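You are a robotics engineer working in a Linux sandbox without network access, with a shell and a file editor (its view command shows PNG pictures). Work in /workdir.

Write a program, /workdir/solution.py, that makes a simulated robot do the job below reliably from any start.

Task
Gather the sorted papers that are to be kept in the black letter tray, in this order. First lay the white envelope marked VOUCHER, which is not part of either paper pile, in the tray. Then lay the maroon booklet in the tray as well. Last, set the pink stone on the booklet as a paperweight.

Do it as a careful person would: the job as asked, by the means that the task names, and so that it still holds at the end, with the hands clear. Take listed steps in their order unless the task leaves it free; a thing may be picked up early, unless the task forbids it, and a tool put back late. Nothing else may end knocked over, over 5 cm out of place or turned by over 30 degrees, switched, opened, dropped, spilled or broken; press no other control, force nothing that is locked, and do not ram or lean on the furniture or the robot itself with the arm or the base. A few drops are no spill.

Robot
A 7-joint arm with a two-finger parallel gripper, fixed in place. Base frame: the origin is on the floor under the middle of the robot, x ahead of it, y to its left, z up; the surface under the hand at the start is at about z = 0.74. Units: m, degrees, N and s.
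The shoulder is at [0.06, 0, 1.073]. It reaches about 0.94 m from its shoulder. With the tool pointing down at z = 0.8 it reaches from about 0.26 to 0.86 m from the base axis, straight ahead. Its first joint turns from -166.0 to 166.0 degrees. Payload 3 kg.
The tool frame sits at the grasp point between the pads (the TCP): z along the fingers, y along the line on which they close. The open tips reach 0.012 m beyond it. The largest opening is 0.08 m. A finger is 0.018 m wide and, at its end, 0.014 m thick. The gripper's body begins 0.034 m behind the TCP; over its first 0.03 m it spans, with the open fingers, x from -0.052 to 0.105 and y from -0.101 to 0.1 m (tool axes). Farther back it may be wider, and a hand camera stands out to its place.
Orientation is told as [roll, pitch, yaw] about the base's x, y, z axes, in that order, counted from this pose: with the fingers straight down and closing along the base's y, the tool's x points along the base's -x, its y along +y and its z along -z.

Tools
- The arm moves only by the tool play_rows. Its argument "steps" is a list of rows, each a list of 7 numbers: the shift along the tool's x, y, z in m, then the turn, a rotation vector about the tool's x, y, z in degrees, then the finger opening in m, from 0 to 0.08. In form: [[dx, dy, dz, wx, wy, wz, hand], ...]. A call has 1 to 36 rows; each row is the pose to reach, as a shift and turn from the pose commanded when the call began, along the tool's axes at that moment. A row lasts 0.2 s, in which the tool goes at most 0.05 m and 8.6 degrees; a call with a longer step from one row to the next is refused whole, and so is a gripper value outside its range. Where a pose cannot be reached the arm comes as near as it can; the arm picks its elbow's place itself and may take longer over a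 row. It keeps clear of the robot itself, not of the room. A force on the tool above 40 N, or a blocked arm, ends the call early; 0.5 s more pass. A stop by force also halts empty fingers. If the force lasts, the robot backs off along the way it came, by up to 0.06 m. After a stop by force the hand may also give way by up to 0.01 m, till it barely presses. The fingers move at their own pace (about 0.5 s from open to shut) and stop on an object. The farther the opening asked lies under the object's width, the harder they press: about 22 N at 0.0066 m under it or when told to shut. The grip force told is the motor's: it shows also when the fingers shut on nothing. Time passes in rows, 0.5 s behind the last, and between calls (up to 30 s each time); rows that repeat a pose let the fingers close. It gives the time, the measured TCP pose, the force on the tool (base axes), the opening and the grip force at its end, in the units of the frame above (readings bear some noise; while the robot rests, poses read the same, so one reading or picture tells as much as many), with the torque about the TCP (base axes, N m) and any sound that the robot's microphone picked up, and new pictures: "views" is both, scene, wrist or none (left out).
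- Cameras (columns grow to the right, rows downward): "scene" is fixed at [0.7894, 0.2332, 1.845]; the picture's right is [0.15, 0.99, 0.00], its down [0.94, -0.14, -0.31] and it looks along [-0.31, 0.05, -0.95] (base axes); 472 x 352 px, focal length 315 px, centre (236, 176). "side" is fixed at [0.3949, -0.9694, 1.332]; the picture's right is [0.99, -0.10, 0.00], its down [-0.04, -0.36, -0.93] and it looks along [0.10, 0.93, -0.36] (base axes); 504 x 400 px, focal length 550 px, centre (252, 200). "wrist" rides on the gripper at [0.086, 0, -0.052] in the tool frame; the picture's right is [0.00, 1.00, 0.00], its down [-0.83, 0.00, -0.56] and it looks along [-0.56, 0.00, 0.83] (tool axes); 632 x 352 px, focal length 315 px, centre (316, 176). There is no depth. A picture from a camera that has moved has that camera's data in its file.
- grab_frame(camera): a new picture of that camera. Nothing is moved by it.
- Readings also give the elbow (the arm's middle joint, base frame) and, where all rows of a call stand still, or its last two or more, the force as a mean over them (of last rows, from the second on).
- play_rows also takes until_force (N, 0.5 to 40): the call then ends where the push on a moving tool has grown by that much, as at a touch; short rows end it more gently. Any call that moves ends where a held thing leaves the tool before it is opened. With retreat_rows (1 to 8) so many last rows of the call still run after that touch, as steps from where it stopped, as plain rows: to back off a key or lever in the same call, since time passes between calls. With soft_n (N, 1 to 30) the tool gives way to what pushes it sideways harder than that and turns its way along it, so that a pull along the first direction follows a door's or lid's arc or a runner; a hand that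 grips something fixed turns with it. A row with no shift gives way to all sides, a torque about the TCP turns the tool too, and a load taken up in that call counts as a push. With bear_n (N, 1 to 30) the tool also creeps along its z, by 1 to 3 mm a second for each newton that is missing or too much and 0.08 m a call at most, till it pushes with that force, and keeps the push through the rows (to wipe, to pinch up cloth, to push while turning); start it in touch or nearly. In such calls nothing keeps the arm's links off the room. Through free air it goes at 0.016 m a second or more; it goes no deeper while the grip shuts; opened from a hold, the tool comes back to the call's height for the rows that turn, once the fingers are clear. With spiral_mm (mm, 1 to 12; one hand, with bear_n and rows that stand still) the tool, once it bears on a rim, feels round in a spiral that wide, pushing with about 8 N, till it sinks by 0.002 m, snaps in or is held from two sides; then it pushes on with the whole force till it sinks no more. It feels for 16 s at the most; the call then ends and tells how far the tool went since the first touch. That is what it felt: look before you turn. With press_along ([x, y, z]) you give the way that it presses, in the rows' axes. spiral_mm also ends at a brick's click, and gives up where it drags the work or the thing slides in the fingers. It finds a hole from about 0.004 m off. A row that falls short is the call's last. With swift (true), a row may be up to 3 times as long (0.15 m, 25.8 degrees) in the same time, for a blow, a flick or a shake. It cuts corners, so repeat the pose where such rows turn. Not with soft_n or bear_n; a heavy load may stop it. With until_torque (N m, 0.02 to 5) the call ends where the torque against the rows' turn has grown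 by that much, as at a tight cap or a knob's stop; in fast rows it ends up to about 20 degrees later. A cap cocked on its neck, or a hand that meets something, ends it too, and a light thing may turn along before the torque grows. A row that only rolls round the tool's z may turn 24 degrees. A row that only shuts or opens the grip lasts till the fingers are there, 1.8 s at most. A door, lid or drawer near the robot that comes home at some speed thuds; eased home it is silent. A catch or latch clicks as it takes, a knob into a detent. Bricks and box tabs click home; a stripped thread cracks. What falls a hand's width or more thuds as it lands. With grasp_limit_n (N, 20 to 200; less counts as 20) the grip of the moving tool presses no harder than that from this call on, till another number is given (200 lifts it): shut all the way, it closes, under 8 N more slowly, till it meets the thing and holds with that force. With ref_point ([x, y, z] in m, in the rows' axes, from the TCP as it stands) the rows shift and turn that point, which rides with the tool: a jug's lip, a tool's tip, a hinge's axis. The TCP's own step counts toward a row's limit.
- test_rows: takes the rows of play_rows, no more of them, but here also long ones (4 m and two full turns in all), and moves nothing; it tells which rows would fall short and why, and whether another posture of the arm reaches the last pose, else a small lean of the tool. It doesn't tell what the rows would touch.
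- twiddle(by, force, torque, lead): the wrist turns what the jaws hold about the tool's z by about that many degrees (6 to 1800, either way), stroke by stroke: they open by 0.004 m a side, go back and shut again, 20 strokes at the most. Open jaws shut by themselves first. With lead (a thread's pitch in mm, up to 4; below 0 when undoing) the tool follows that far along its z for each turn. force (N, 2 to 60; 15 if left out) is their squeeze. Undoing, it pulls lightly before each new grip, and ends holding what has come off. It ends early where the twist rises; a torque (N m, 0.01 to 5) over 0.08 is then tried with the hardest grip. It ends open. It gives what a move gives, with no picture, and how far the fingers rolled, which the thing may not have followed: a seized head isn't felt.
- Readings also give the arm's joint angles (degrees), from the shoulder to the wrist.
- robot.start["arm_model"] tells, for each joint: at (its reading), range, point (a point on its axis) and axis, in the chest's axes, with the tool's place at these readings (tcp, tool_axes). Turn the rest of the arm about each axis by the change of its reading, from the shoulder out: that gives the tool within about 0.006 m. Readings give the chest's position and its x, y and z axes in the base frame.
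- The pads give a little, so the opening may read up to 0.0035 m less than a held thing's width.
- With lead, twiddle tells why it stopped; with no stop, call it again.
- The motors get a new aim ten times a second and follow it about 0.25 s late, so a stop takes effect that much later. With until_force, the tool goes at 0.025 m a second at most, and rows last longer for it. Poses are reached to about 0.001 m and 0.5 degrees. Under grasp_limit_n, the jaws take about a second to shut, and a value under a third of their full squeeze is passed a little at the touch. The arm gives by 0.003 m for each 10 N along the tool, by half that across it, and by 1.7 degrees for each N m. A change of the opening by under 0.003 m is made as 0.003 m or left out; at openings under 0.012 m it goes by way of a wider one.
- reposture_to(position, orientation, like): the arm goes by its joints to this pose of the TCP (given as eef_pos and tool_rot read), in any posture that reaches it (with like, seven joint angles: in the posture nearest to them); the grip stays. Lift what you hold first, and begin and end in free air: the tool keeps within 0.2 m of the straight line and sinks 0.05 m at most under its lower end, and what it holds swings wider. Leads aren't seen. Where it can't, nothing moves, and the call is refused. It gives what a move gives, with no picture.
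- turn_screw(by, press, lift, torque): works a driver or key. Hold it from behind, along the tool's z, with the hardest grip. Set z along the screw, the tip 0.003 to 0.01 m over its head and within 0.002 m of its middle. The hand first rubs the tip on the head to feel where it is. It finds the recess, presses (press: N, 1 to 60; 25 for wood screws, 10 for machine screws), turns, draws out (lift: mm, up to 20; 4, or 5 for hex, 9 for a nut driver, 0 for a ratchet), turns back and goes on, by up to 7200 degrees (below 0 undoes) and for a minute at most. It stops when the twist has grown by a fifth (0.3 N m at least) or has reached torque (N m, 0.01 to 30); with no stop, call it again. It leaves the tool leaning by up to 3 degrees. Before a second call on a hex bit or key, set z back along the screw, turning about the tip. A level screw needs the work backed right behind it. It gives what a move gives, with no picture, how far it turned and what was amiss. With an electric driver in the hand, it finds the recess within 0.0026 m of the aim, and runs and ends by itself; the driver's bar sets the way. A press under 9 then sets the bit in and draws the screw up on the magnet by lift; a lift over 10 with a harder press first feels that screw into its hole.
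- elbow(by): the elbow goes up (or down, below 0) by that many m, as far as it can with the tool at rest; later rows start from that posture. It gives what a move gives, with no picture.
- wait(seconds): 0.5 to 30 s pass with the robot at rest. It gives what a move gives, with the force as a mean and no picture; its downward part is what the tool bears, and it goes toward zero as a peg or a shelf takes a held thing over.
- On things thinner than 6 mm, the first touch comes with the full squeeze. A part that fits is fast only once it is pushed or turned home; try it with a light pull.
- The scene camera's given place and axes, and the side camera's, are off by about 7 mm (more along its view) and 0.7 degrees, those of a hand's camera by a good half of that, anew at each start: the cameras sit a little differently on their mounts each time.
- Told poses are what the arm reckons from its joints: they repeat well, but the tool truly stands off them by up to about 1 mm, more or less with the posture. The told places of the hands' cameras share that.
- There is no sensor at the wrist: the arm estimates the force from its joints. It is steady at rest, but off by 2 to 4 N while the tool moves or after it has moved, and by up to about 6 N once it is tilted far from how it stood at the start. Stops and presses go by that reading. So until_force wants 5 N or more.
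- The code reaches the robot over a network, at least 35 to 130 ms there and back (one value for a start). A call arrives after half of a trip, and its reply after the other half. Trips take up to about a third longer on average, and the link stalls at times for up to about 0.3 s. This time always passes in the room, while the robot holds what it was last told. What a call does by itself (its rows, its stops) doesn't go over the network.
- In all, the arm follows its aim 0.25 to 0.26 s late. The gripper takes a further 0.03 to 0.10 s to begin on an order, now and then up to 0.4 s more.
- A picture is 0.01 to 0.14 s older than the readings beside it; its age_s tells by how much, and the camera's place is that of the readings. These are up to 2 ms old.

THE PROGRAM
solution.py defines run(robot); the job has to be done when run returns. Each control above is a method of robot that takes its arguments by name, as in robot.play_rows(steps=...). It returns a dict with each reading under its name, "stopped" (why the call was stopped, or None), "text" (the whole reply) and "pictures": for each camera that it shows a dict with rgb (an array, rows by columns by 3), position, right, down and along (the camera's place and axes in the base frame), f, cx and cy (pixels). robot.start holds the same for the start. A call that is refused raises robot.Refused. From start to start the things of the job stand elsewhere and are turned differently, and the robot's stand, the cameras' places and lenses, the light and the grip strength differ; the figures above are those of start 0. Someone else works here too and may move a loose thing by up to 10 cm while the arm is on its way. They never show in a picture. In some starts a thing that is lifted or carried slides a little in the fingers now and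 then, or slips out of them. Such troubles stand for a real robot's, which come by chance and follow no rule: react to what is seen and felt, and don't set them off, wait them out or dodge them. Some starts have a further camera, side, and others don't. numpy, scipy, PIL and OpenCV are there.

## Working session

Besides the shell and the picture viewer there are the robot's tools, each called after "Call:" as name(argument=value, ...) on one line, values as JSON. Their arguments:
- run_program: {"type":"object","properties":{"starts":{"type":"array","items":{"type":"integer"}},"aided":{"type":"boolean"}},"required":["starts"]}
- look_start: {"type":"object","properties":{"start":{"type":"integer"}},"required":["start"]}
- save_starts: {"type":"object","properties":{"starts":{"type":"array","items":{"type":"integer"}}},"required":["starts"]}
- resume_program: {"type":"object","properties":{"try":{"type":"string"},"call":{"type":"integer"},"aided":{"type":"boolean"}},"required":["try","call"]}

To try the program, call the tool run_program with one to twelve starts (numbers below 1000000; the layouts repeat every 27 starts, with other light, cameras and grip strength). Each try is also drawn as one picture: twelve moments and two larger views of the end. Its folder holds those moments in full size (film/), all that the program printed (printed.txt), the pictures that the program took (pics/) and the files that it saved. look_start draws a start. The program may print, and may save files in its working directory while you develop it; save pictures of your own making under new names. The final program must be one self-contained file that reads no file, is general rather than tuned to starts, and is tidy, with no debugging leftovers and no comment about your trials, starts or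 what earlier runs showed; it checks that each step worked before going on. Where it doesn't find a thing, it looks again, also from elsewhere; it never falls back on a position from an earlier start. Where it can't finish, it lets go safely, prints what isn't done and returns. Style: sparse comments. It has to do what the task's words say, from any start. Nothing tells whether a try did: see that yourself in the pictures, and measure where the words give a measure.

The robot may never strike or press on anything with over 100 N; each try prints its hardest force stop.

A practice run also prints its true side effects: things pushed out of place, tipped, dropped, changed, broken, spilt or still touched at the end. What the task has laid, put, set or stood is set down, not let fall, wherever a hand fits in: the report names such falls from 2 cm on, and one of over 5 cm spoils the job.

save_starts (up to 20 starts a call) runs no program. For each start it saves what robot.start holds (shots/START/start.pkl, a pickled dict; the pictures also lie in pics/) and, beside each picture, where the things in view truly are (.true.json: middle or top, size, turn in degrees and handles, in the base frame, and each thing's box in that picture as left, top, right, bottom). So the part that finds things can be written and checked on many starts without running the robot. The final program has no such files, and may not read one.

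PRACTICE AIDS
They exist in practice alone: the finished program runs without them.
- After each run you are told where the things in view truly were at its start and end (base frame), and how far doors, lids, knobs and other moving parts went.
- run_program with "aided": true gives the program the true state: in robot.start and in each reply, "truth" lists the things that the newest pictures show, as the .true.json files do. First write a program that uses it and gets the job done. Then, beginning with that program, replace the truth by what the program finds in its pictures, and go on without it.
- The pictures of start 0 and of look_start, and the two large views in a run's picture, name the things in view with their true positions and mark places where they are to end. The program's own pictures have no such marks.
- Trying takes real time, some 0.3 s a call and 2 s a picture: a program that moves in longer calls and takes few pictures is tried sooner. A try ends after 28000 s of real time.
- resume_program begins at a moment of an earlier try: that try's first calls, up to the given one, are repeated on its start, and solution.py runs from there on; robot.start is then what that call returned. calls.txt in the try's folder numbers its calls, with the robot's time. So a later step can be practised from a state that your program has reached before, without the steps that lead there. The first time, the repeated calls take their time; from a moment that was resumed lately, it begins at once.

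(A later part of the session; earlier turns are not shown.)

```bash
cd /workdir; cat dev/e_job.py dev/f_trace.py dev/build.sh dev/sum.py
```

```text
class Job:
    def __init__(self, robot):
        self.arm = Arm(robot)
        self.scout = Scout(robot, self.arm)
        self.todo = ['the envelope is not in the tray', 'the booklet is not in the tray',
                     'the stone is not on the booklet']

    def do(self):
        self.scout.survey()
        for paper in (ENVELOPE, BOOKLET):
            self.file(paper)
            self.todo.pop(0)
        self.weigh_down()
        self.todo.pop(0)

    def file(self, paper):
        scout, desk = self.scout, self.scout.desk
        other = BOOKLET if paper is ENVELOPE else ENVELOPE
        for _ in range(40):
            spot = scout.find(paper)
            if scout.in_tray(outline(paper, *spot)):
                return
            if self.graspable(paper, spot):
                depth = self.take(paper, spot)
                if depth:
                    self.deliver(paper, depth)
                continue
            planner = Planner(self.arm, desk, scout.tray)
            others = [outline(other, *scout.spots[other])] if paper is ENVELOPE else []
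            route = planner.route(paper, spot, others)
            if route:
                place, turn, goal = route
                if place is not None:
                    self.stroke(planner, paper, place)
                elif turn:
                    self.stroke(planner, paper, spot.centre, turn)
                else:
                    short = 0.008 if norm(goal - spot.centre) > 0.04 else 0.0
                    self.stroke(planner, paper, goal + short * desk.axes[1])
                continue
            place = planner.parking(paper, spot, other, scout.find(other)) if others else None
            if place is None:
                raise GiveUp(f'there is no free way to slide the {paper.name} to the edge')
            self.stroke(planner, other, place)
            scout.find(other)
        raise GiveUp(f'the {paper.name} could not be moved')

    def stroke(self, planner, paper, goal, turn=0.0):
        """Presses the fingertips on a paper and drags it to the goal, or turns it in place."""
        arm, scout = self.arm, self.scout
        spot = scout.spots[paper]
        twist = np.clip(turn * (1.4 if paper is ENVELOPE else 1.05), -60, 60)
        press = planner.press(paper, spot, goal, bool(turn), twist)
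        if press is None:
            raise GiveUp(f'the {paper.name} is out of reach')
        if not arm.travel(pose(press.at, HOVER_Z, press.yaw, pitch=press.pitch), press.grip):
            return
        if not scout.still_there(paper):
            return
        top = DESK_Z + paper.thick + TIP
        arm.move(arm.raised(top + 0.014))
        arm.move(arm.raised(top - 0.008), step=0.005, until_force=6)
        bear = dict(bear_n=14 if turn else 10, press_along=(axes_of(arm.pose).T @ [0, 0, -1]).tolist())
        arm.play([arm.pose] * 4, **bear)
        start = arm.pose
        if turn:
            # A paper only turns with the fingers while it also slides.
            rows = 6 * int(np.ceil(abs(twist) / 11))
            yaws = start[5] + twist * np.arange(1, rows + 1) / rows
            sway = WIGGLE * np.sin(np.arange(1, rows + 1) * np.pi / 3)
            arm.play([pose(start[:2] + s * unit(yaw), start[2], yaw) for s, yaw in zip(sway, yaws)], **bear)
        else:
            arm.move(start + np.r_[goal - spot.centre, 0, 0, 0, 0], step=0.012, **bear)
        scout.spots[paper] = Spot(spot.centre + arm.pose[:2] - start[:2], spot.angle)
        arm.move(arm.raised(start[2] + 0.01), arm.raised(HOVER_Z))

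    def overhang(self, paper, spot):
        return paper.width / 2 - self.scout.desk.uv(spot.centre)[1]

    def graspable(self, paper, spot):
        desk = self.scout.desk
        return (abs(wrap(spot.angle - desk.yaw, 180)) < SQUARE
                and self.overhang(paper, spot) > paper.overhang - 0.005
                and 0.35 < desk.uv(spot.centre)[0] < desk.end - 0.09)

    def take(self, paper, spot):
        """Pinches the overhanging side with a level hand and lifts. Gives the grip's depth, or None."""
        arm, scout = self.arm, self.scout
        yaw = scout.desk.yaw + wrap(spot.angle - scout.desk.yaw, 180)
        inward = unit(yaw + 90)
        depth = min(self.overhang(paper, spot) - TIP - 0.007, 0.018)
        at = spot.centre - (paper.width / 2 - depth) * inward
        before = at - 0.06 * inward
        z = DESK_Z + paper.thick / 2 + 0.0005
        if not arm.move(pose(before, z + 0.16, yaw, 45), grip=0.04) or not scout.still_there(paper):
            return None
        if not arm.move(pose(before, z + 0.06, yaw, 90), pose(before, z, yaw, 90)):
            return None
        arm.move(pose(at, z, yaw, 90), step=0.01, until_force=8)
        arm.play([arm.pose] * 2, grip=0.0)
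        if arm.width < HELD:
            arm.play([arm.pose] * 2, grip=0.04)
            arm.move(pose(before, z, yaw, 90), pose(before, z + 0.16, yaw, 45), step=0.02)
            return None
        arm.move(pose(at, z + 0.02, yaw, 90), pose(at + 0.02 * inward, z + 0.09, yaw, 45),
                 pose(at + 0.13 * inward, z + 0.10, yaw, 45), step=0.02, spin=5)
        scout.spots[paper] = Spot(arm.pose[:2], spot.angle)
        return depth if arm.width > HELD else None

    def deliver(self, paper, depth):
        """Lays the held paper in the tray, or back on the desk if something is in the way."""
        arm, scout, tray = self.arm, self.scout, self.scout.tray
        home, home_yaw = arm.pose[:2] - 0.06 * unit(arm.pose[5] + 90), arm.pose[5]
        yaw = scout.desk.yaw + 135 + wrap(tray.angle - 90 - scout.desk.yaw - 135, 180)
        floor = DESK_Z + TRAY_FLOOR + (ENVELOPE.thick if paper is BOOKLET else 0)
        if not self.lay(paper, depth, tray.centre - 0.005 * unit(yaw + 90), yaw, floor):
            if arm.width > HELD:
                self.lay(paper, depth, home, home_yaw, DESK_Z)
            last = scout.spots[paper]
            scout.find_tray()

    def lay(self, paper, depth, near_edge, yaw, floor):
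        """Stands the far edge on the floor and lets the near edge down on the lower finger."""
        arm, spots = self.arm, self.scout.spots
        ahead, lean = unit(yaw + 90), np.sqrt(0.5)
        reach = paper.width - depth
        at = near_edge + (paper.width - reach * lean) * ahead
        z = floor + 0.002 + reach * lean
        arrived = (arm.move(arm.raised(CARRY_Z), pose(at, CARRY_Z, yaw, 45), step=0.03, spin=6)
                   and arm.width > HELD)
        if arrived:
            arm.move(pose(at, z, yaw, 45), step=0.01, until_force=6)
        spots[paper] = Spot(arm.pose[:2], arm.pose[5])
        if not arrived or arm.pose[2] > z + 0.015:
            return False
        for grip in (0.02, 0.05, OPEN):
            arm.play([arm.pose] * 2, grip=grip)
        at = near_edge + ((OPEN / 2 - TIP) * lean + 0.004) * ahead
        z = floor + 0.007 + (TIP + OPEN / 2 + 0.014) * lean
        arm.move(pose(at, z, yaw, 45), step=0.005, until_force=8)
        at = at - 0.016 * ahead
        arm.move(pose(at, z, yaw, 45), step=0.004, until_force=8)
        arm.move(pose(at, CARRY_Z, yaw, 45))
        spots[paper] = Spot(near_edge + paper.width / 2 * ahead, yaw)
        return True

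    def weigh_down(self):
        scout = self.scout
        for _ in range(8):
            booklet = scout.spots[BOOKLET]
            stone = scout.find_stone()
            grasp = self.pick_stone(stone)
            if grasp is None:
                continue
            placed = self.set_stone(stone, grasp, lift(booklet.centre, DESK_Z + TRAY_FLOOR + 0.006), True)
            if not placed and self.arm.width > 0.03 and self.arm.grip == 0:
                self.set_stone(stone, grasp, stone.centre - [0, 0, STONE_SIZE[2] / 2], False)
            booklet = scout.find(BOOKLET)
            seen = see_stone(scout.wrist(), scout.desk, DESK_Z + 0.01 + STONE_SIZE[2] / 2)
            if placed and seen and beyond(seen.centre[:2], booklet, BOOKLET.length, BOOKLET.width) < -0.025:
                return
            scout.find_tray()
        raise GiveUp('the stone could not be set on the booklet')

    def pick_stone(self, stone):
        """Grips the stone across its narrow side. Gives the hand's pose at the grip, or None."""
        arm, scout = self.arm, self.scout
        bearing = arm.bearing(stone.centre[:2])
        yaw = bearing + 105 + wrap(stone.angle - bearing - 105, 180)
        options = [pose(stone.centre, stone.centre[2], yaw, pitch=pitch) for pitch in (0, 10, 20, 25, 30, 35)]
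        aim = next((p for p in options if arm.reaches(p)), options[-1])
        _, across, axis = np.c_[axes_of(aim).T, np.zeros((3, 3))]
        if not arm.travel(aim - 0.08 * axis, OPEN):
            return None
        seen = see_stone(scout.wrist(), scout.desk, stone.centre[2])
        if seen is None or norm(seen.centre - stone.centre) > 0.01:
            return None
        aim += across * (across[:3] @ (seen.centre - stone.centre)) / 2
        arm.move(aim - 0.05 * axis, step=0.02)
        arm.move(aim - 0.007 * axis, step=0.008, until_force=6)
        if norm(arm.pose[:3] - aim[:3]) < 0.016:
            arm.play([arm.pose] * 2, grip=0.0)
            if arm.width > 0.04:
                return arm.pose
            arm.play([arm.pose] * 2, grip=OPEN)
        arm.move(aim - 0.08 * axis, step=0.02)
        return None

    def set_stone(self, stone, grasp, target, turn):
        """Carries the stone upright to stand on the target point, and lets go once it touches."""
        arm = self.arm
        offset = grasp[:3] - stone.centre + [0, 0, STONE_SIZE[2] / 2]

        def held_at(change):
            turned = Rotation.from_euler('z', change, degrees=True).apply(offset)
            return np.r_[target + turned, grasp[3:5], grasp[5] + change]

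        def strain(change):
            p = held_at(change)
            body = corners(p[:2], p[5], 0.1, 0.204)
            rim = beyond(body, self.scout.tray, TRAY_LENGTH, TRAY_WIDTH).max()
            return (abs(change) / 400 + 5 * max(0.3 - norm(arm.wrist(p)[:2]), 0) + 10 * max(rim + 0.02, 0)
                    + 10 * (not arm.reaches(p)) + 10 * (arm.yaw_room(p[:2], p[5]) < 10))

        goal = held_at(min(range(-180, 181, 10), key=strain) if turn else 0)
        carry = max(HOVER_Z, grasp[2] + 0.04)
        inward = -0.02 * unit(arm.bearing(arm.pose[:2]))
        held = (arm.move(arm.raised(arm.pose[2] + 0.02), np.r_[arm.pose[:2] + inward, carry, arm.pose[3:]], step=0.015)
                and arm.move(np.r_[goal[:2], carry, goal[3:]], step=0.025, spin=6) and arm.width > 0.04)
        if held:
            arm.move(arm.raised(goal[2] - 0.012), step=0.008, until_force=6)
        self.scout.stone = Stone(arm.pose[:3], stone.angle)
        if not held or arm.pose[2] > goal[2] + (0.02 if arm.stopped else 0.0):
            return False
        arm.play([arm.pose] * 3, grip=OPEN)
        arm.move(arm.pose - 0.07 * np.r_[axes_of(arm.pose)[:, 2], 0, 0, 0], step=0.015)
        return True

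    def let_go(self):
        arm = self.arm
        if arm.grip == 0 and arm.width > HELD:
            arm.move(arm.raised(DESK_Z + 0.02), step=0.01, until_force=6)
        arm.play([arm.pose] * 3, grip=OPEN)
        arm.move(arm.raised(max(arm.pose[2], LOOK_Z)), step=0.02)


def run(robot):
    job = Job(robot)
    try:
        job.do()
    except (GiveUp, robot.Refused) as reason:
        job.let_go()
        print(f'Not done ({reason}):', '; '.join(job.todo))


# ---- development tracing (not part of the final file) ----
import pickle, inspect, traceback
LOG = open('log.txt', 'w')
np.set_printoptions(suppress=True, linewidth=200, precision=3)
def log(*a):
    print('  ' * len(STACK), *a, file=LOG, flush=True)
STACK, REC, T, JOB = [], [], {}, []
NAMES = {'voucher envelope': 'envelope', 'maroon booklet': 'booklet', 'letter tray': 'tray', 'rose quartz stone': 'stone'}

class Spy:
    def __init__(self, robot):
        self._r, self.start, self.Refused, self.n, self.last = robot, robot.start, robot.Refused, 0, robot.start
        self.note(robot.start, 'start')
    def note(self, r, name):
        for t in r.get('truth') or []:
            if 'centre' in t:
                old = T.get(t['name'])
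                if old and t['name'] in NAMES and (norm(np.array(old['centre']) - t['centre']) > 0.003 or t.get('tilt') != old.get('tilt')):
                    log('~', NAMES[t['name']], np.subtract(t['centre'], old['centre']), round(wrap(t['yaw'] - old['yaw'])), 'z', t['centre'][2], 'tilt', t.get('tilt'), '#%d' % self.n)
                T[t['name']] = t
            elif t['name'] == 'letter tray':
                T['traytop'] = t
        if name != 'grab_frame': self.last = r
        if r.get('stopped') and 'grown' not in r['stopped'] and not ('until' in self.kw and '40 N' not in r['stopped']): log('STOP', '#%d' % self.n, r['stopped'][:150])
        if 'sound' in r.get('text', '').lower() or 'thud' in r.get('text', ''): log('SOUND', [l for l in r['text'].split('\n') if 'sound' in l.lower() or 'thud' in l])
        for cam, p in (r.get('pictures') or {}).items():
            REC.append(dict(tag=STACK[-1] if STACK else 'start', stack=list(STACK), cam=cam, pic=p, T=dict(T), n=self.n, mount=JOB[0].scout.mount if JOB else None,
                            seen=[t['name'] for t in r.get('truth') or []], reply={k: v for k, v in self.last.items() if k not in ('pictures', 'truth')}))
    kw = ''
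    def __getattr__(self, name):
        def call(**kw):
            self.kw = ' '.join(kw)
            r = getattr(self._r, name)(**kw); self.n += 1
            self.note(r, name)
            return r
        return call

def tspot(n):
    if n == 'tray': t = T.get('traytop'); return t and Spot(np.array(t['top'][:2]), t['yaw'] + 270)
    t = T.get({v: k for k, v in NAMES.items()}[n])
    return t and Spot(np.array(t['centre'][:3 if n == 'stone' else 2]), t['yaw'] + (0 if n == 'envelope' else 90))

def show(x):
    d = JOB[0].scout.desk
    if isinstance(x, Paper): return x.name
    if isinstance(x, (Spot, Stone)): return f'{d.uv(x.centre[:2])} {wrap(x.angle - d.yaw, 180):.0f}'
    if isinstance(x, np.ndarray) and len(x) == 2: return str(d.uv(x))
    if isinstance(x, (float, np.floating)): return f'{x:.3f}'
    return '' if isinstance(x, Planner) else str(x)

def trace(cls, name, enter=False):
    f = getattr(cls, name)
    def g(self, *a):
        if enter: log(name, *map(show, a))
        STACK.append(name); n0 = len(REC)
        try: r = f(self, *a)
        finally: STACK.pop()
        arm, extra = JOB[0].arm, ''
        if name.startswith('find'):
            t = tspot(a[0].name if a else name[5:])
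            if t: extra = f'err {(1000 * (r.centre - t.centre)).round(1)} {wrap(r.angle - t.angle, 360 if name == "find_tray" else 180):.1f}'
            extra += f' pics {len(REC) - n0}'
        if name == 'calibrate': extra = f'{self.mount[:3] * 1000} {np.degrees(self.mount[3:])} pics {len(REC) - n0}'
        if name == 'survey' and 'rose quartz stone' in T:
            st = T['rose quartz stone']; extra = f"desk yaw {self.desk.yaw:.2f} stone uv {self.desk.uv(st['centre'][:2]) - [self.desk.end, 0]}"
        if name in ('take', 'lay', 'pick_stone', 'set_stone'): extra = f'w {arm.width} q {arm.joints.round()}'
        if not (name == 'still_there' and r) and not (name == 'stroke'): log(name, *([] if enter else map(show, a[:1])), '->', show(r), extra, '#%d' % arm.robot.n)
        return r
    setattr(cls, name, g)
for n in ('survey', 'calibrate', 'find', 'find_tray', 'find_stone', 'still_there'): trace(Scout, n)
for n in ('take', 'lay', 'pick_stone', 'set_stone', 'let_go'): trace(Job, n)
trace(Job, 'stroke', True)
_do = Job.do
def do(self):
    JOB.append(self); _do(self)
Job.do = do
_run = run
def run(robot):
    try: _run(Spy(robot))
    finally: pickle.dump(REC, open('rec.pkl', 'wb'))
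#!/bin/sh
cd /workdir/dev
cat a_head.py b_arm.py c_eye.py c_scout.py d_plan.py e_job.py $1 > ../solution.py
import sys,glob,re,numpy as np
for d in sorted(glob.glob(sys.argv[1]),key=lambda d:(d.split('_')[0],int(d.split('start')[-1]))):
    L=open(d+'/log.txt').read().split('\n'); errs=[]; out=[]; cal=False; last=''
    for l in L:
        t=l.strip()
        if t.startswith('calibrate'): cal=True; out.append('cal '+' '.join(t.split()[3:-1]))
        m=re.search(r'err \[(.*)\] (\S+) pics (\d+)',t)
        if m and cal:
            e=np.array(m[1].split(),float)
            if t.startswith('find '):
                errs.append([np.linalg.norm(e),abs(float(m[2]))])
                if int(m[3])>2 or errs[-1][0]>4: out.append(t)
            else: out.append(f"{t.split()[0][5:]} {e} {m[2]} p{m[3]}")
        elif t.startswith('find') and not m and cal and 0: out.append(t)
        if t.startswith('survey'): out.append(' '.join(t.split()[4:-1]))
        if t.startswith(('STOP','SOUND','still_there','let_go')) or '-> None w' in t or '-> False' in t: out.append('\n     '+t[:170]+'\n    ')
        if t.startswith('~ tray'): out.append('\n     '+t+'\n    ')
        if t.startswith('~'): last=t
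    n=sum(l.strip().startswith('stroke') for l in L)
    print(d.split('/')[-1],'strokes',n,'maxerr',np.max(errs,0).round(1) if errs else '',' | '.join(re.sub(' +',' ',o) for o in out), open(d+'/printed.txt').read().strip()[:300])
```

```bash
cd /workdir; cat runs/012_start43/log.txt; echo; cat runs/012_start48/log.txt | tail -30; ls runs/012_start48
```

```text
     find booklet -> [0.29  0.234] -14 err [0.6 6.5] 0.8 pics 2 #9
   calibrate -> None [-2.467 -4.729  1.46 ] [ 0.177  0.415 -0.254] pics 6 #17
   find_tray -> [0.005 0.201] -87 err [-0.8  5.9] 0.2 pics 2 #20
 survey -> None desk yaw -44.89 stone uv [-1.042  0.459] #20
 find envelope -> [0.615 0.145] -77 err [-0.7  2.8] 0.2 pics 1 #22
 stroke  envelope [0.615 0.145] 76.916
   ~ envelope [ 0.004 -0.003  0.   ] 39 z 0.741 tilt 0 #28
 find envelope -> [0.619 0.147] -37 err [-1.6  2.7] 0.8 pics 1 #31
 stroke  envelope [0.619 0.147] 37.300
   still_there envelope -> False  #33
 find envelope -> [0.619 0.147] -37 err [-1.1  3.4] 1.1 pics 1 #35
 stroke  envelope [0.619 0.147] 37.041
   still_there envelope -> False  #37
 find envelope -> [0.618 0.147] -38 err [-1.8  3.7] 0.5 pics 1 #39
 stroke  envelope [0.618 0.147] 37.564
   ~ envelope [ 0.    -0.007  0.   ] 33 z 0.741 tilt 0 #45
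 find envelope -> [0.624 0.142] -4 err [-1.4  2.6] 0.5 pics 2 #50
 stroke  envelope [0.509 0.023]
   still_there envelope -> False  #52
 find envelope -> [0.624 0.144] -4 err [-0.2  3.8] 0.5 pics 1 #54
 stroke  envelope [0.509 0.023]
   ~ envelope [-0.136 -0.011  0.   ] -2 z 0.741 tilt 0 #60
 find envelope -> [0.534 0.039] -5 err [-0.5  3.8] 0.7 pics 1 #63
 stroke  envelope [0.509 0.015]
   ~ envelope [-0.024  0.     0.   ] 0 z 0.741 tilt 0 #69
 find envelope -> [0.517 0.022] -6 err [-0.2  4.6] 0.4 pics 1 #72
 stroke  envelope [0.509 0.015]
   ~ envelope [-0.009  0.     0.   ] 0 z 0.741 tilt 0 #78
 find envelope -> [0.511 0.016] -6 err [0.5 5. ] 0.1 pics 1 #81
   ~ envelope [0.095 0.075 0.076] 0 z 0.817 tilt 45 #87
 take envelope -> 0.014 w 0.0009 q [-20.  31.   6. 116.  84.  32. -39.] #87
   ~ envelope [-0.317  0.325  0.058] 160 z 0.875 tilt 45 #88
   ~ envelope [-0.045  0.052  0.001] 29 z 0.876 tilt 45 #89
   ~ envelope [ 0.     0.    -0.095] 0 z 0.781 tilt 45 #90
   ~ envelope [ 0.001  0.002 -0.005] 0 z 0.776 tilt 40 #91
   ~ envelope [ 0.003  0.004 -0.006] 0 z 0.77 tilt 31 #92
   ~ envelope [ 0.003  0.002 -0.007] 0 z 0.763 tilt 22 #93
   ~ envelope [ 0.001  0.002 -0.009] 0 z 0.754 tilt 11 #94
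   ~ envelope [ 0.     0.    -0.009] 0 z 0.745 tilt 0 #95
 lay envelope -> True w 0.08 q [ 16.  27.  31. 112. -12.  90. -83.] #96
 find envelope -> [0.003 0.157] 4 err [-0.7  0.7] 0.9 pics 1 #99
 find booklet -> [0.288 0.23 ] -14 err [-2.5  0.8] 0.4 pics 1 #101
 stroke  booklet [0.288 0.23 ] 13.711
 find booklet -> [0.287 0.229] -0 err [-2.6  1.2] -0.3 pics 1 #110
 stroke  booklet [0.494 0.025]
   ~ booklet [ 0.003 -0.29   0.   ] -1 z 0.742 tilt 0 #116
 find booklet -> [0.495 0.027] -1 err [-1.   2.3] 0.6 pics 1 #119
 stroke  booklet [0.495 0.017]
   ~ booklet [-0.006 -0.008  0.   ] 0 z 0.742 tilt 0 #125
 find booklet -> [0.496 0.019] -0 err [-0.9  2.9] 0.6 pics 1 #128
   ~ booklet [0.085 0.082 0.072] 0 z 0.814 tilt 45 #134
 take booklet -> 0.016 w 0.0035 q [-10.  29.  -5. 119.  85.  40. -42.] #134
   ~ booklet [-0.315  0.31   0.059] 160 z 0.873 tilt 45 #135
   ~ booklet [-0.034  0.04  -0.001] 24 z 0.872 tilt 45 #136
   ~ booklet [ 0.    -0.001 -0.086] 0 z 0.786 tilt 45 #137
   ~ booklet [ 0.001  0.002 -0.005] 0 z 0.781 tilt 41 #138
   ~ booklet [ 0.002  0.003 -0.007] 0 z 0.774 tilt 32 #139
   ~ booklet [ 0.003  0.003 -0.006] 0 z 0.768 tilt 25 #140
   ~ booklet [ 0.001  0.002 -0.013] 0 z 0.755 tilt 10 #141
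   ~ booklet [ 0.001  0.    -0.008] 0 z 0.747 tilt 0 #142
 lay booklet -> True w 0.0796 q [ 26.  26.  21. 112.  -9.  89. -86.] #143
 find booklet -> [0.004 0.148] 3 err [-2.5  1.5] 0.3 pics 1 #145
 find_stone -> [-0.349  0.461] 89 err [0.2 1.5 1. ] -6.2 pics 3 #152
 pick_stone [-0.349  0.461] 89 -> [  0.311   0.747   0.81    0.     10.    223.777] w 0.0658 q [  55.   63.   26.   67.  -36.   50. -134.] #157
   ~ stone [0.003 0.001 0.   ] -3 z 0.803 tilt 0 #158
   STOP #158 stopped in row 5: the held thing left the tool; the commanded pose is now the measured one
 set_stone [-0.349  0.461] 89 -> False w 0.0 q [  53.   55.   28.   74.  -36.   51. -134.] #158
 find booklet -> [0.004 0.149] 3 err [-1.5  1.4] 0.2 pics 1 #162
 find_tray -> [0.006 0.2  ] -87 err [-1.2  4.3] 0.3 pics 1 #166
 find_stone -> [-0.346  0.463] 89 err [0.8 0.6 1.7] -3.1 pics 2 #171
 pick_stone [-0.346  0.463] 89 -> [  0.315   0.747   0.811   0.     10.    223.917] w 0.0651 q [  57.   62.   23.   66.  -33.   49. -137.] #176
   ~ stone [-0.008 -0.018  0.069] 0 z 0.872 tilt 0 #177
   ~ stone [ 0.034 -0.453  0.   ] 0 z 0.872 tilt 0 #178
   ~ stone [ 0.     0.001 -0.094] 0 z 0.778 tilt 0 #179
 set_stone [-0.346  0.463] 89 -> True w 0.08 q [   5.   -1.   41.  165.    5.    6. -183.] #181
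 find booklet -> [0.004 0.149] 3 err [-2.7  1.6] 0.0 pics 1 #186

   ~ booklet [-0.303  0.25   0.057] 156 z 0.874 tilt 45 #144
   ~ booklet [-0.028  0.024  0.001] 18 z 0.875 tilt 45 #145
   ~ booklet [ 0.     0.001 -0.089] 0 z 0.786 tilt 45 #146
   ~ booklet [ 0.002  0.001 -0.005] 0 z 0.781 tilt 41 #147
   ~ booklet [ 0.003  0.002 -0.007] 0 z 0.774 tilt 32 #148
   ~ booklet [ 0.003  0.003 -0.006] 0 z 0.768 tilt 24 #149
   ~ booklet [ 0.003  0.002 -0.012] 0 z 0.756 tilt 11 #150
   ~ booklet [-0.001  0.    -0.009] 1 z 0.747 tilt 0 #151
 lay booklet -> True w 0.0795 q [ 10.  30.  28. 107. -12.  92. -83.] #152
 find booklet -> [0.074 0.109] -6 err [-1.2  1.7] -0.5 pics 1 #155
 find_stone -> [-0.301  0.457] -87 err [0.9 1.4 0.6] -2.3 pics 3 #162
 pick_stone [-0.301  0.457] -87 -> [  0.382   0.745   0.81    0.     20.    227.667] w 0.0651 q [  70.   60.   -3.   70.   -8.   32. -153.] #168
   ~ stone [-0.008 -0.019  0.069] 0 z 0.872 tilt 0 #169
   ~ envelope [-0.008 -0.014  0.   ] -1 z 0.745 tilt 0 #170
   ~ booklet [-0.007 -0.015  0.   ] -1 z 0.747 tilt 0 #170
   ~ stone [ 0.045 -0.39  -0.1  ] 111 z 0.772 tilt 124 #170
   STOP #170 stopped in row 19: the held thing left the tool; the commanded pose is now the measured one
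 set_stone [-0.301  0.457] -87 -> False w 0.0 q [  43.    1.   -6.  162.   -4.   -3. -177.] #170
   ~ stone [0.    0.003 0.   ] 3 z 0.772 tilt 128 #171
 find booklet -> [0.079 0.094] -7 err [-0.8  1.9] -0.4 pics 1 #173
 find_tray -> [0.084 0.159] 84 err [2.  3.3] -0.1 pics 1 #176
 find_stone -> [0.016 0.192] 31 err [-0.3 -3.7  4.2] 1.8 pics 4 #184
   ~ stone [0.001 0.003 0.   ] 0 z 0.772 tilt 128 #190
 pick_stone [0.016 0.192] 31 -> [  0.42    0.337   0.783   0.      0.    165.78 ] w 0.0651 q [  30.   25.   11.  137.  -15.   20. -112.] #190
   ~ stone [-0.016 -0.013  0.096] 0 z 0.868 tilt 128 #191
   ~ stone [-0.016 -0.104  0.   ] 48 z 0.868 tilt 126 #192
   ~ stone [ 0.001  0.001 -0.09 ] -2 z 0.778 tilt 126 #193
   ~ stone [-0.001  0.    -0.001] 2 z 0.777 tilt 128 #194
 set_stone [0.016 0.192] 31 -> True w 0.0798 q [  15.    1.   18.  156.   -0.   23. -182.] #195
 find booklet -> [0.079 0.093] -7 err [-1.3  1.6] -0.3 pics 1 #198
calls.txt
film
film.png
log.txt
pics
printed.txt
rec.pkl
solution.py
```

```bash
cd /workdir; cat dev/show.py; python3 dev/show.py /tmp/m.png 3 0.8 still_there runs/012_start43; cat runs/012_start48/printed.txt; tail -30 runs/012_start48/calls.txt
```

```text
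import sys,pickle,cv2,numpy as np,glob
# show.py out ncols scale tag[:cam][:k] runs...
out=sys.argv[1];n=int(sys.argv[2]);sc=float(sys.argv[3]);spec=sys.argv[4].split(':')
ims=[]
for d in sys.argv[5:]:
    rec=pickle.load(open(d+'/rec.pkl','rb'))
    rs=[(i,r) for i,r in enumerate(rec) if (spec[0]=='*' or r['tag'] in spec[0].split(',')) and (len(spec)<2 or r['cam']==spec[1])]
    if len(spec)>2: rs=[rs[int(k)] for k in spec[2].split(',') if int(k)<len(rs)]
    for i,r in rs:
        im=cv2.resize(r['pic']['rgb'][:,:,::-1],None,fx=sc,fy=sc,interpolation=cv2.INTER_AREA)
        cv2.putText(im,f"{d.split('/')[-1]} {i} {r['tag']}",(3,14),0,0.45,(0,255,0),1); ims.append(im)
h=max(i.shape[0] for i in ims);w=max(i.shape[1] for i in ims)
ims=[cv2.copyMakeBorder(i,0,h-i.shape[0],0,w-i.shape[1],0) for i in ims]
while len(ims)%n: ims.append(ims[0]*0)
cv2.imwrite(out,np.vstack([np.hstack(ims[k:k+n]) for k in range(0,len(ims),n)]))
170 284.4 s play_rows
171 289.8 s play_rows
172 291.8 s play_rows
173 291.9 s grab_frame
174 292.1 s grab_frame
175 293.7 s play_rows
176 293.7 s grab_frame
177 296.0 s play_rows
178 296.1 s grab_frame
179 298.0 s play_rows
180 298.1 s grab_frame
181 300.3 s play_rows
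182 300.3 s grab_frame
183 302.3 s play_rows
184 302.3 s grab_frame
185 307.3 s play_rows
186 308.1 s play_rows
187 308.1 s grab_frame
188 309.1 s play_rows
189 311.4 s play_rows
190 313.0 s play_rows
191 315.2 s play_rows
192 317.8 s play_rows
193 322.4 s play_rows
194 323.8 s play_rows
195 325.3 s play_rows
196 330.5 s play_rows
197 332.0 s play_rows
198 332.1 s grab_frame
199 332.3 s grab_frame
```

View /tmp/m.png

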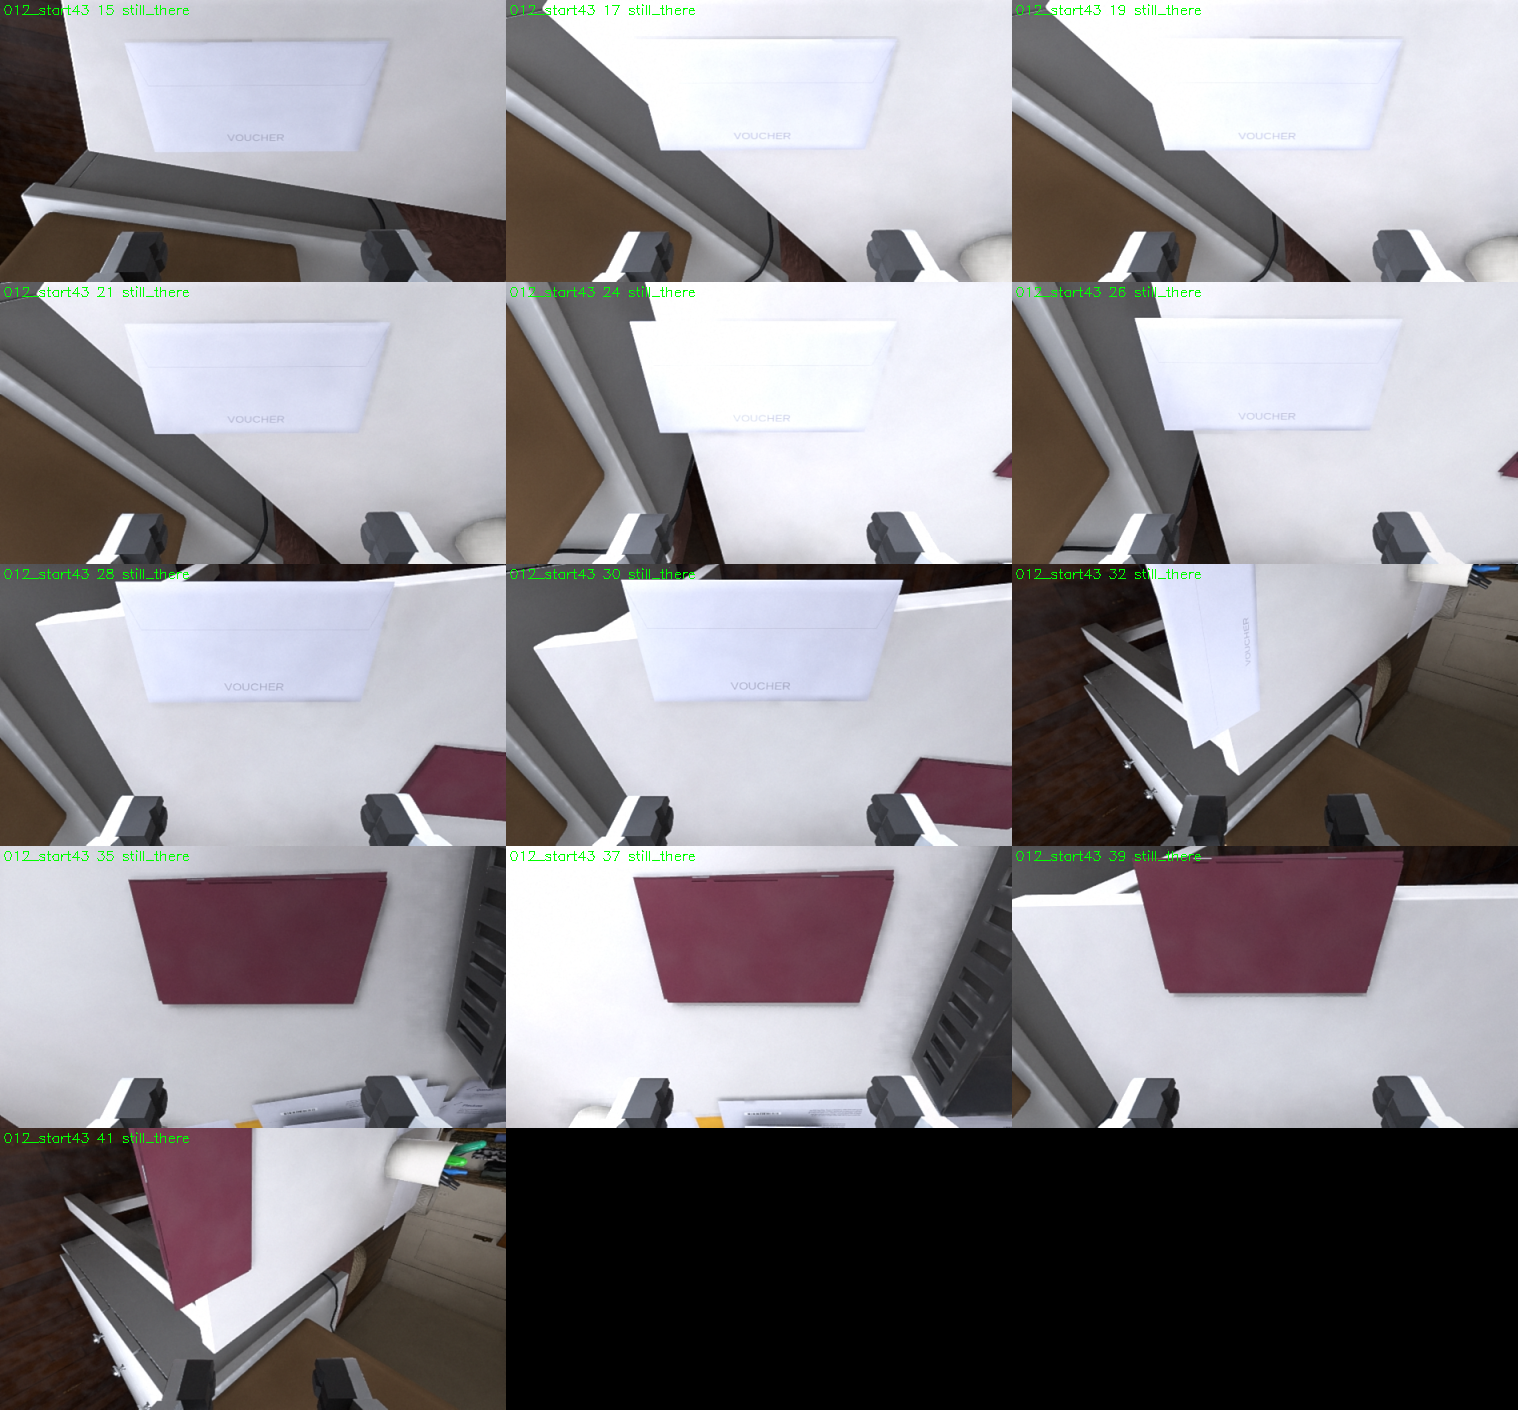

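```bash
cd /workdir; cat > solution.py <<'E'
import numpy as np, time
def run(robot):
    def st(r):
        p=r['pictures']['wrist']; a=p['rgb']
        print(r.get('time'), a.mean().round(1), (a.min(2)>250).mean().round(3), (a.max(2)>253).mean().round(3))
    for k in range(5): st(robot.grab_frame(camera='wrist'))
    for k in range(4):
        robot.wait(seconds=0.5); st(robot.grab_frame(camera='wrist'))
    for k in range(3):
        robot.wait(seconds=2); st(robot.grab_frame(camera='wrist'))
E
```

```text
(no output)
```

Call:
resume_program(try="012_start43", call=51, aided=true)

```text
start 43: the program ran to its end; ended at 87 s after 19 calls; force stops 0; side effects: none; picture: runs/013_start43/film.png
truly, at the start (base frame, m): voucher envelope middle [0.773, -0.159, 0.741], turned 58.0 degrees; letter tray top [0.381, 0.308, 0.744], turned -42.0 degrees; maroon booklet middle [0.603, 0.134, 0.742], turned 31.0 degrees; rose quartz stone middle [0.312, 0.746, 0.803], turned -40.0 degrees
truly, at the end (base frame, m): voucher envelope middle [0.778, -0.167, 0.741], turned 131.0 degrees; letter tray top [0.381, 0.308, 0.744], turned -42.0 degrees; maroon booklet middle [0.603, 0.134, 0.742], turned 31.0 degrees; rose quartz stone middle [0.312, 0.746, 0.803], turned -40.0 degrees; brown paper bag middle [0.923, -0.385, 0.885]; button of the front black pen middle [0.941, 0.123, 0.867], slid to -0.0 (shut 0.0, open 0.006); green highlighter cap middle [0.923, 0.153, 0.847], turned -118.0 degrees; black pen middle [0.936, 0.152, 0.803], turned -145.0 degrees; black pen middle [0.95, 0.149, 0.8], turned -164.0 degrees; button of the side black pen middle [0.986, 0.141, 0.86], slid to -0.0 (shut 0.0, open 0.006); blue pen middle [0.961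, 0.152, 0.801], turned -163.0 degrees; speckled pen cup middle [0.951, 0.161, 0.79], turned -45.0 degrees; black pen middle [0.962, 0.165, 0.8], turned -171.0 degrees; teal marker cap middle [0.937, 0.19, 0.857], turned -119.0 degrees; teal marker middle [0.953, 0.179, 0.808], turned -119.0 degrees; button of the blue pen middle [0.988, 0.176, 0.861], slid to -0.0 (shut 0.0, open 0.006)
truly, parts that move: button of the front black pen slides from 0 (shut) to 6 (open) mm: -0 at the start, -0 to -0 on the way, -0 at the end; button of the rear black pen slides from 0 (shut) to 6 (open) mm: -0 at the start, -0 to -0 on the way, -0 at the end; button of the side black pen slides from 0 (shut) to 6 (open) mm: -0 at the start, -0 to -0 on the way, -0 at the end; button of the blue pen slides from 0 (shut) to 6 (open) mm: -0 at the start, -0 to -0 on the way, -0 at the end
None 181.7 0.012 0.101
None 173.4 0.004 0.003
None 195.3 0.167 0.385
None 182.7 0.014 0.125
None 183.1 0.015 0.135
None 181.1 0.011 0.092
None 188.4 0.061 0.197
None 179.7 0.009 0.072
None 176.3 0.006 0.021
None 190.4 0.087 0.205
None 193.1 0.126 0.248
None 179.2 0.009 0.065
```

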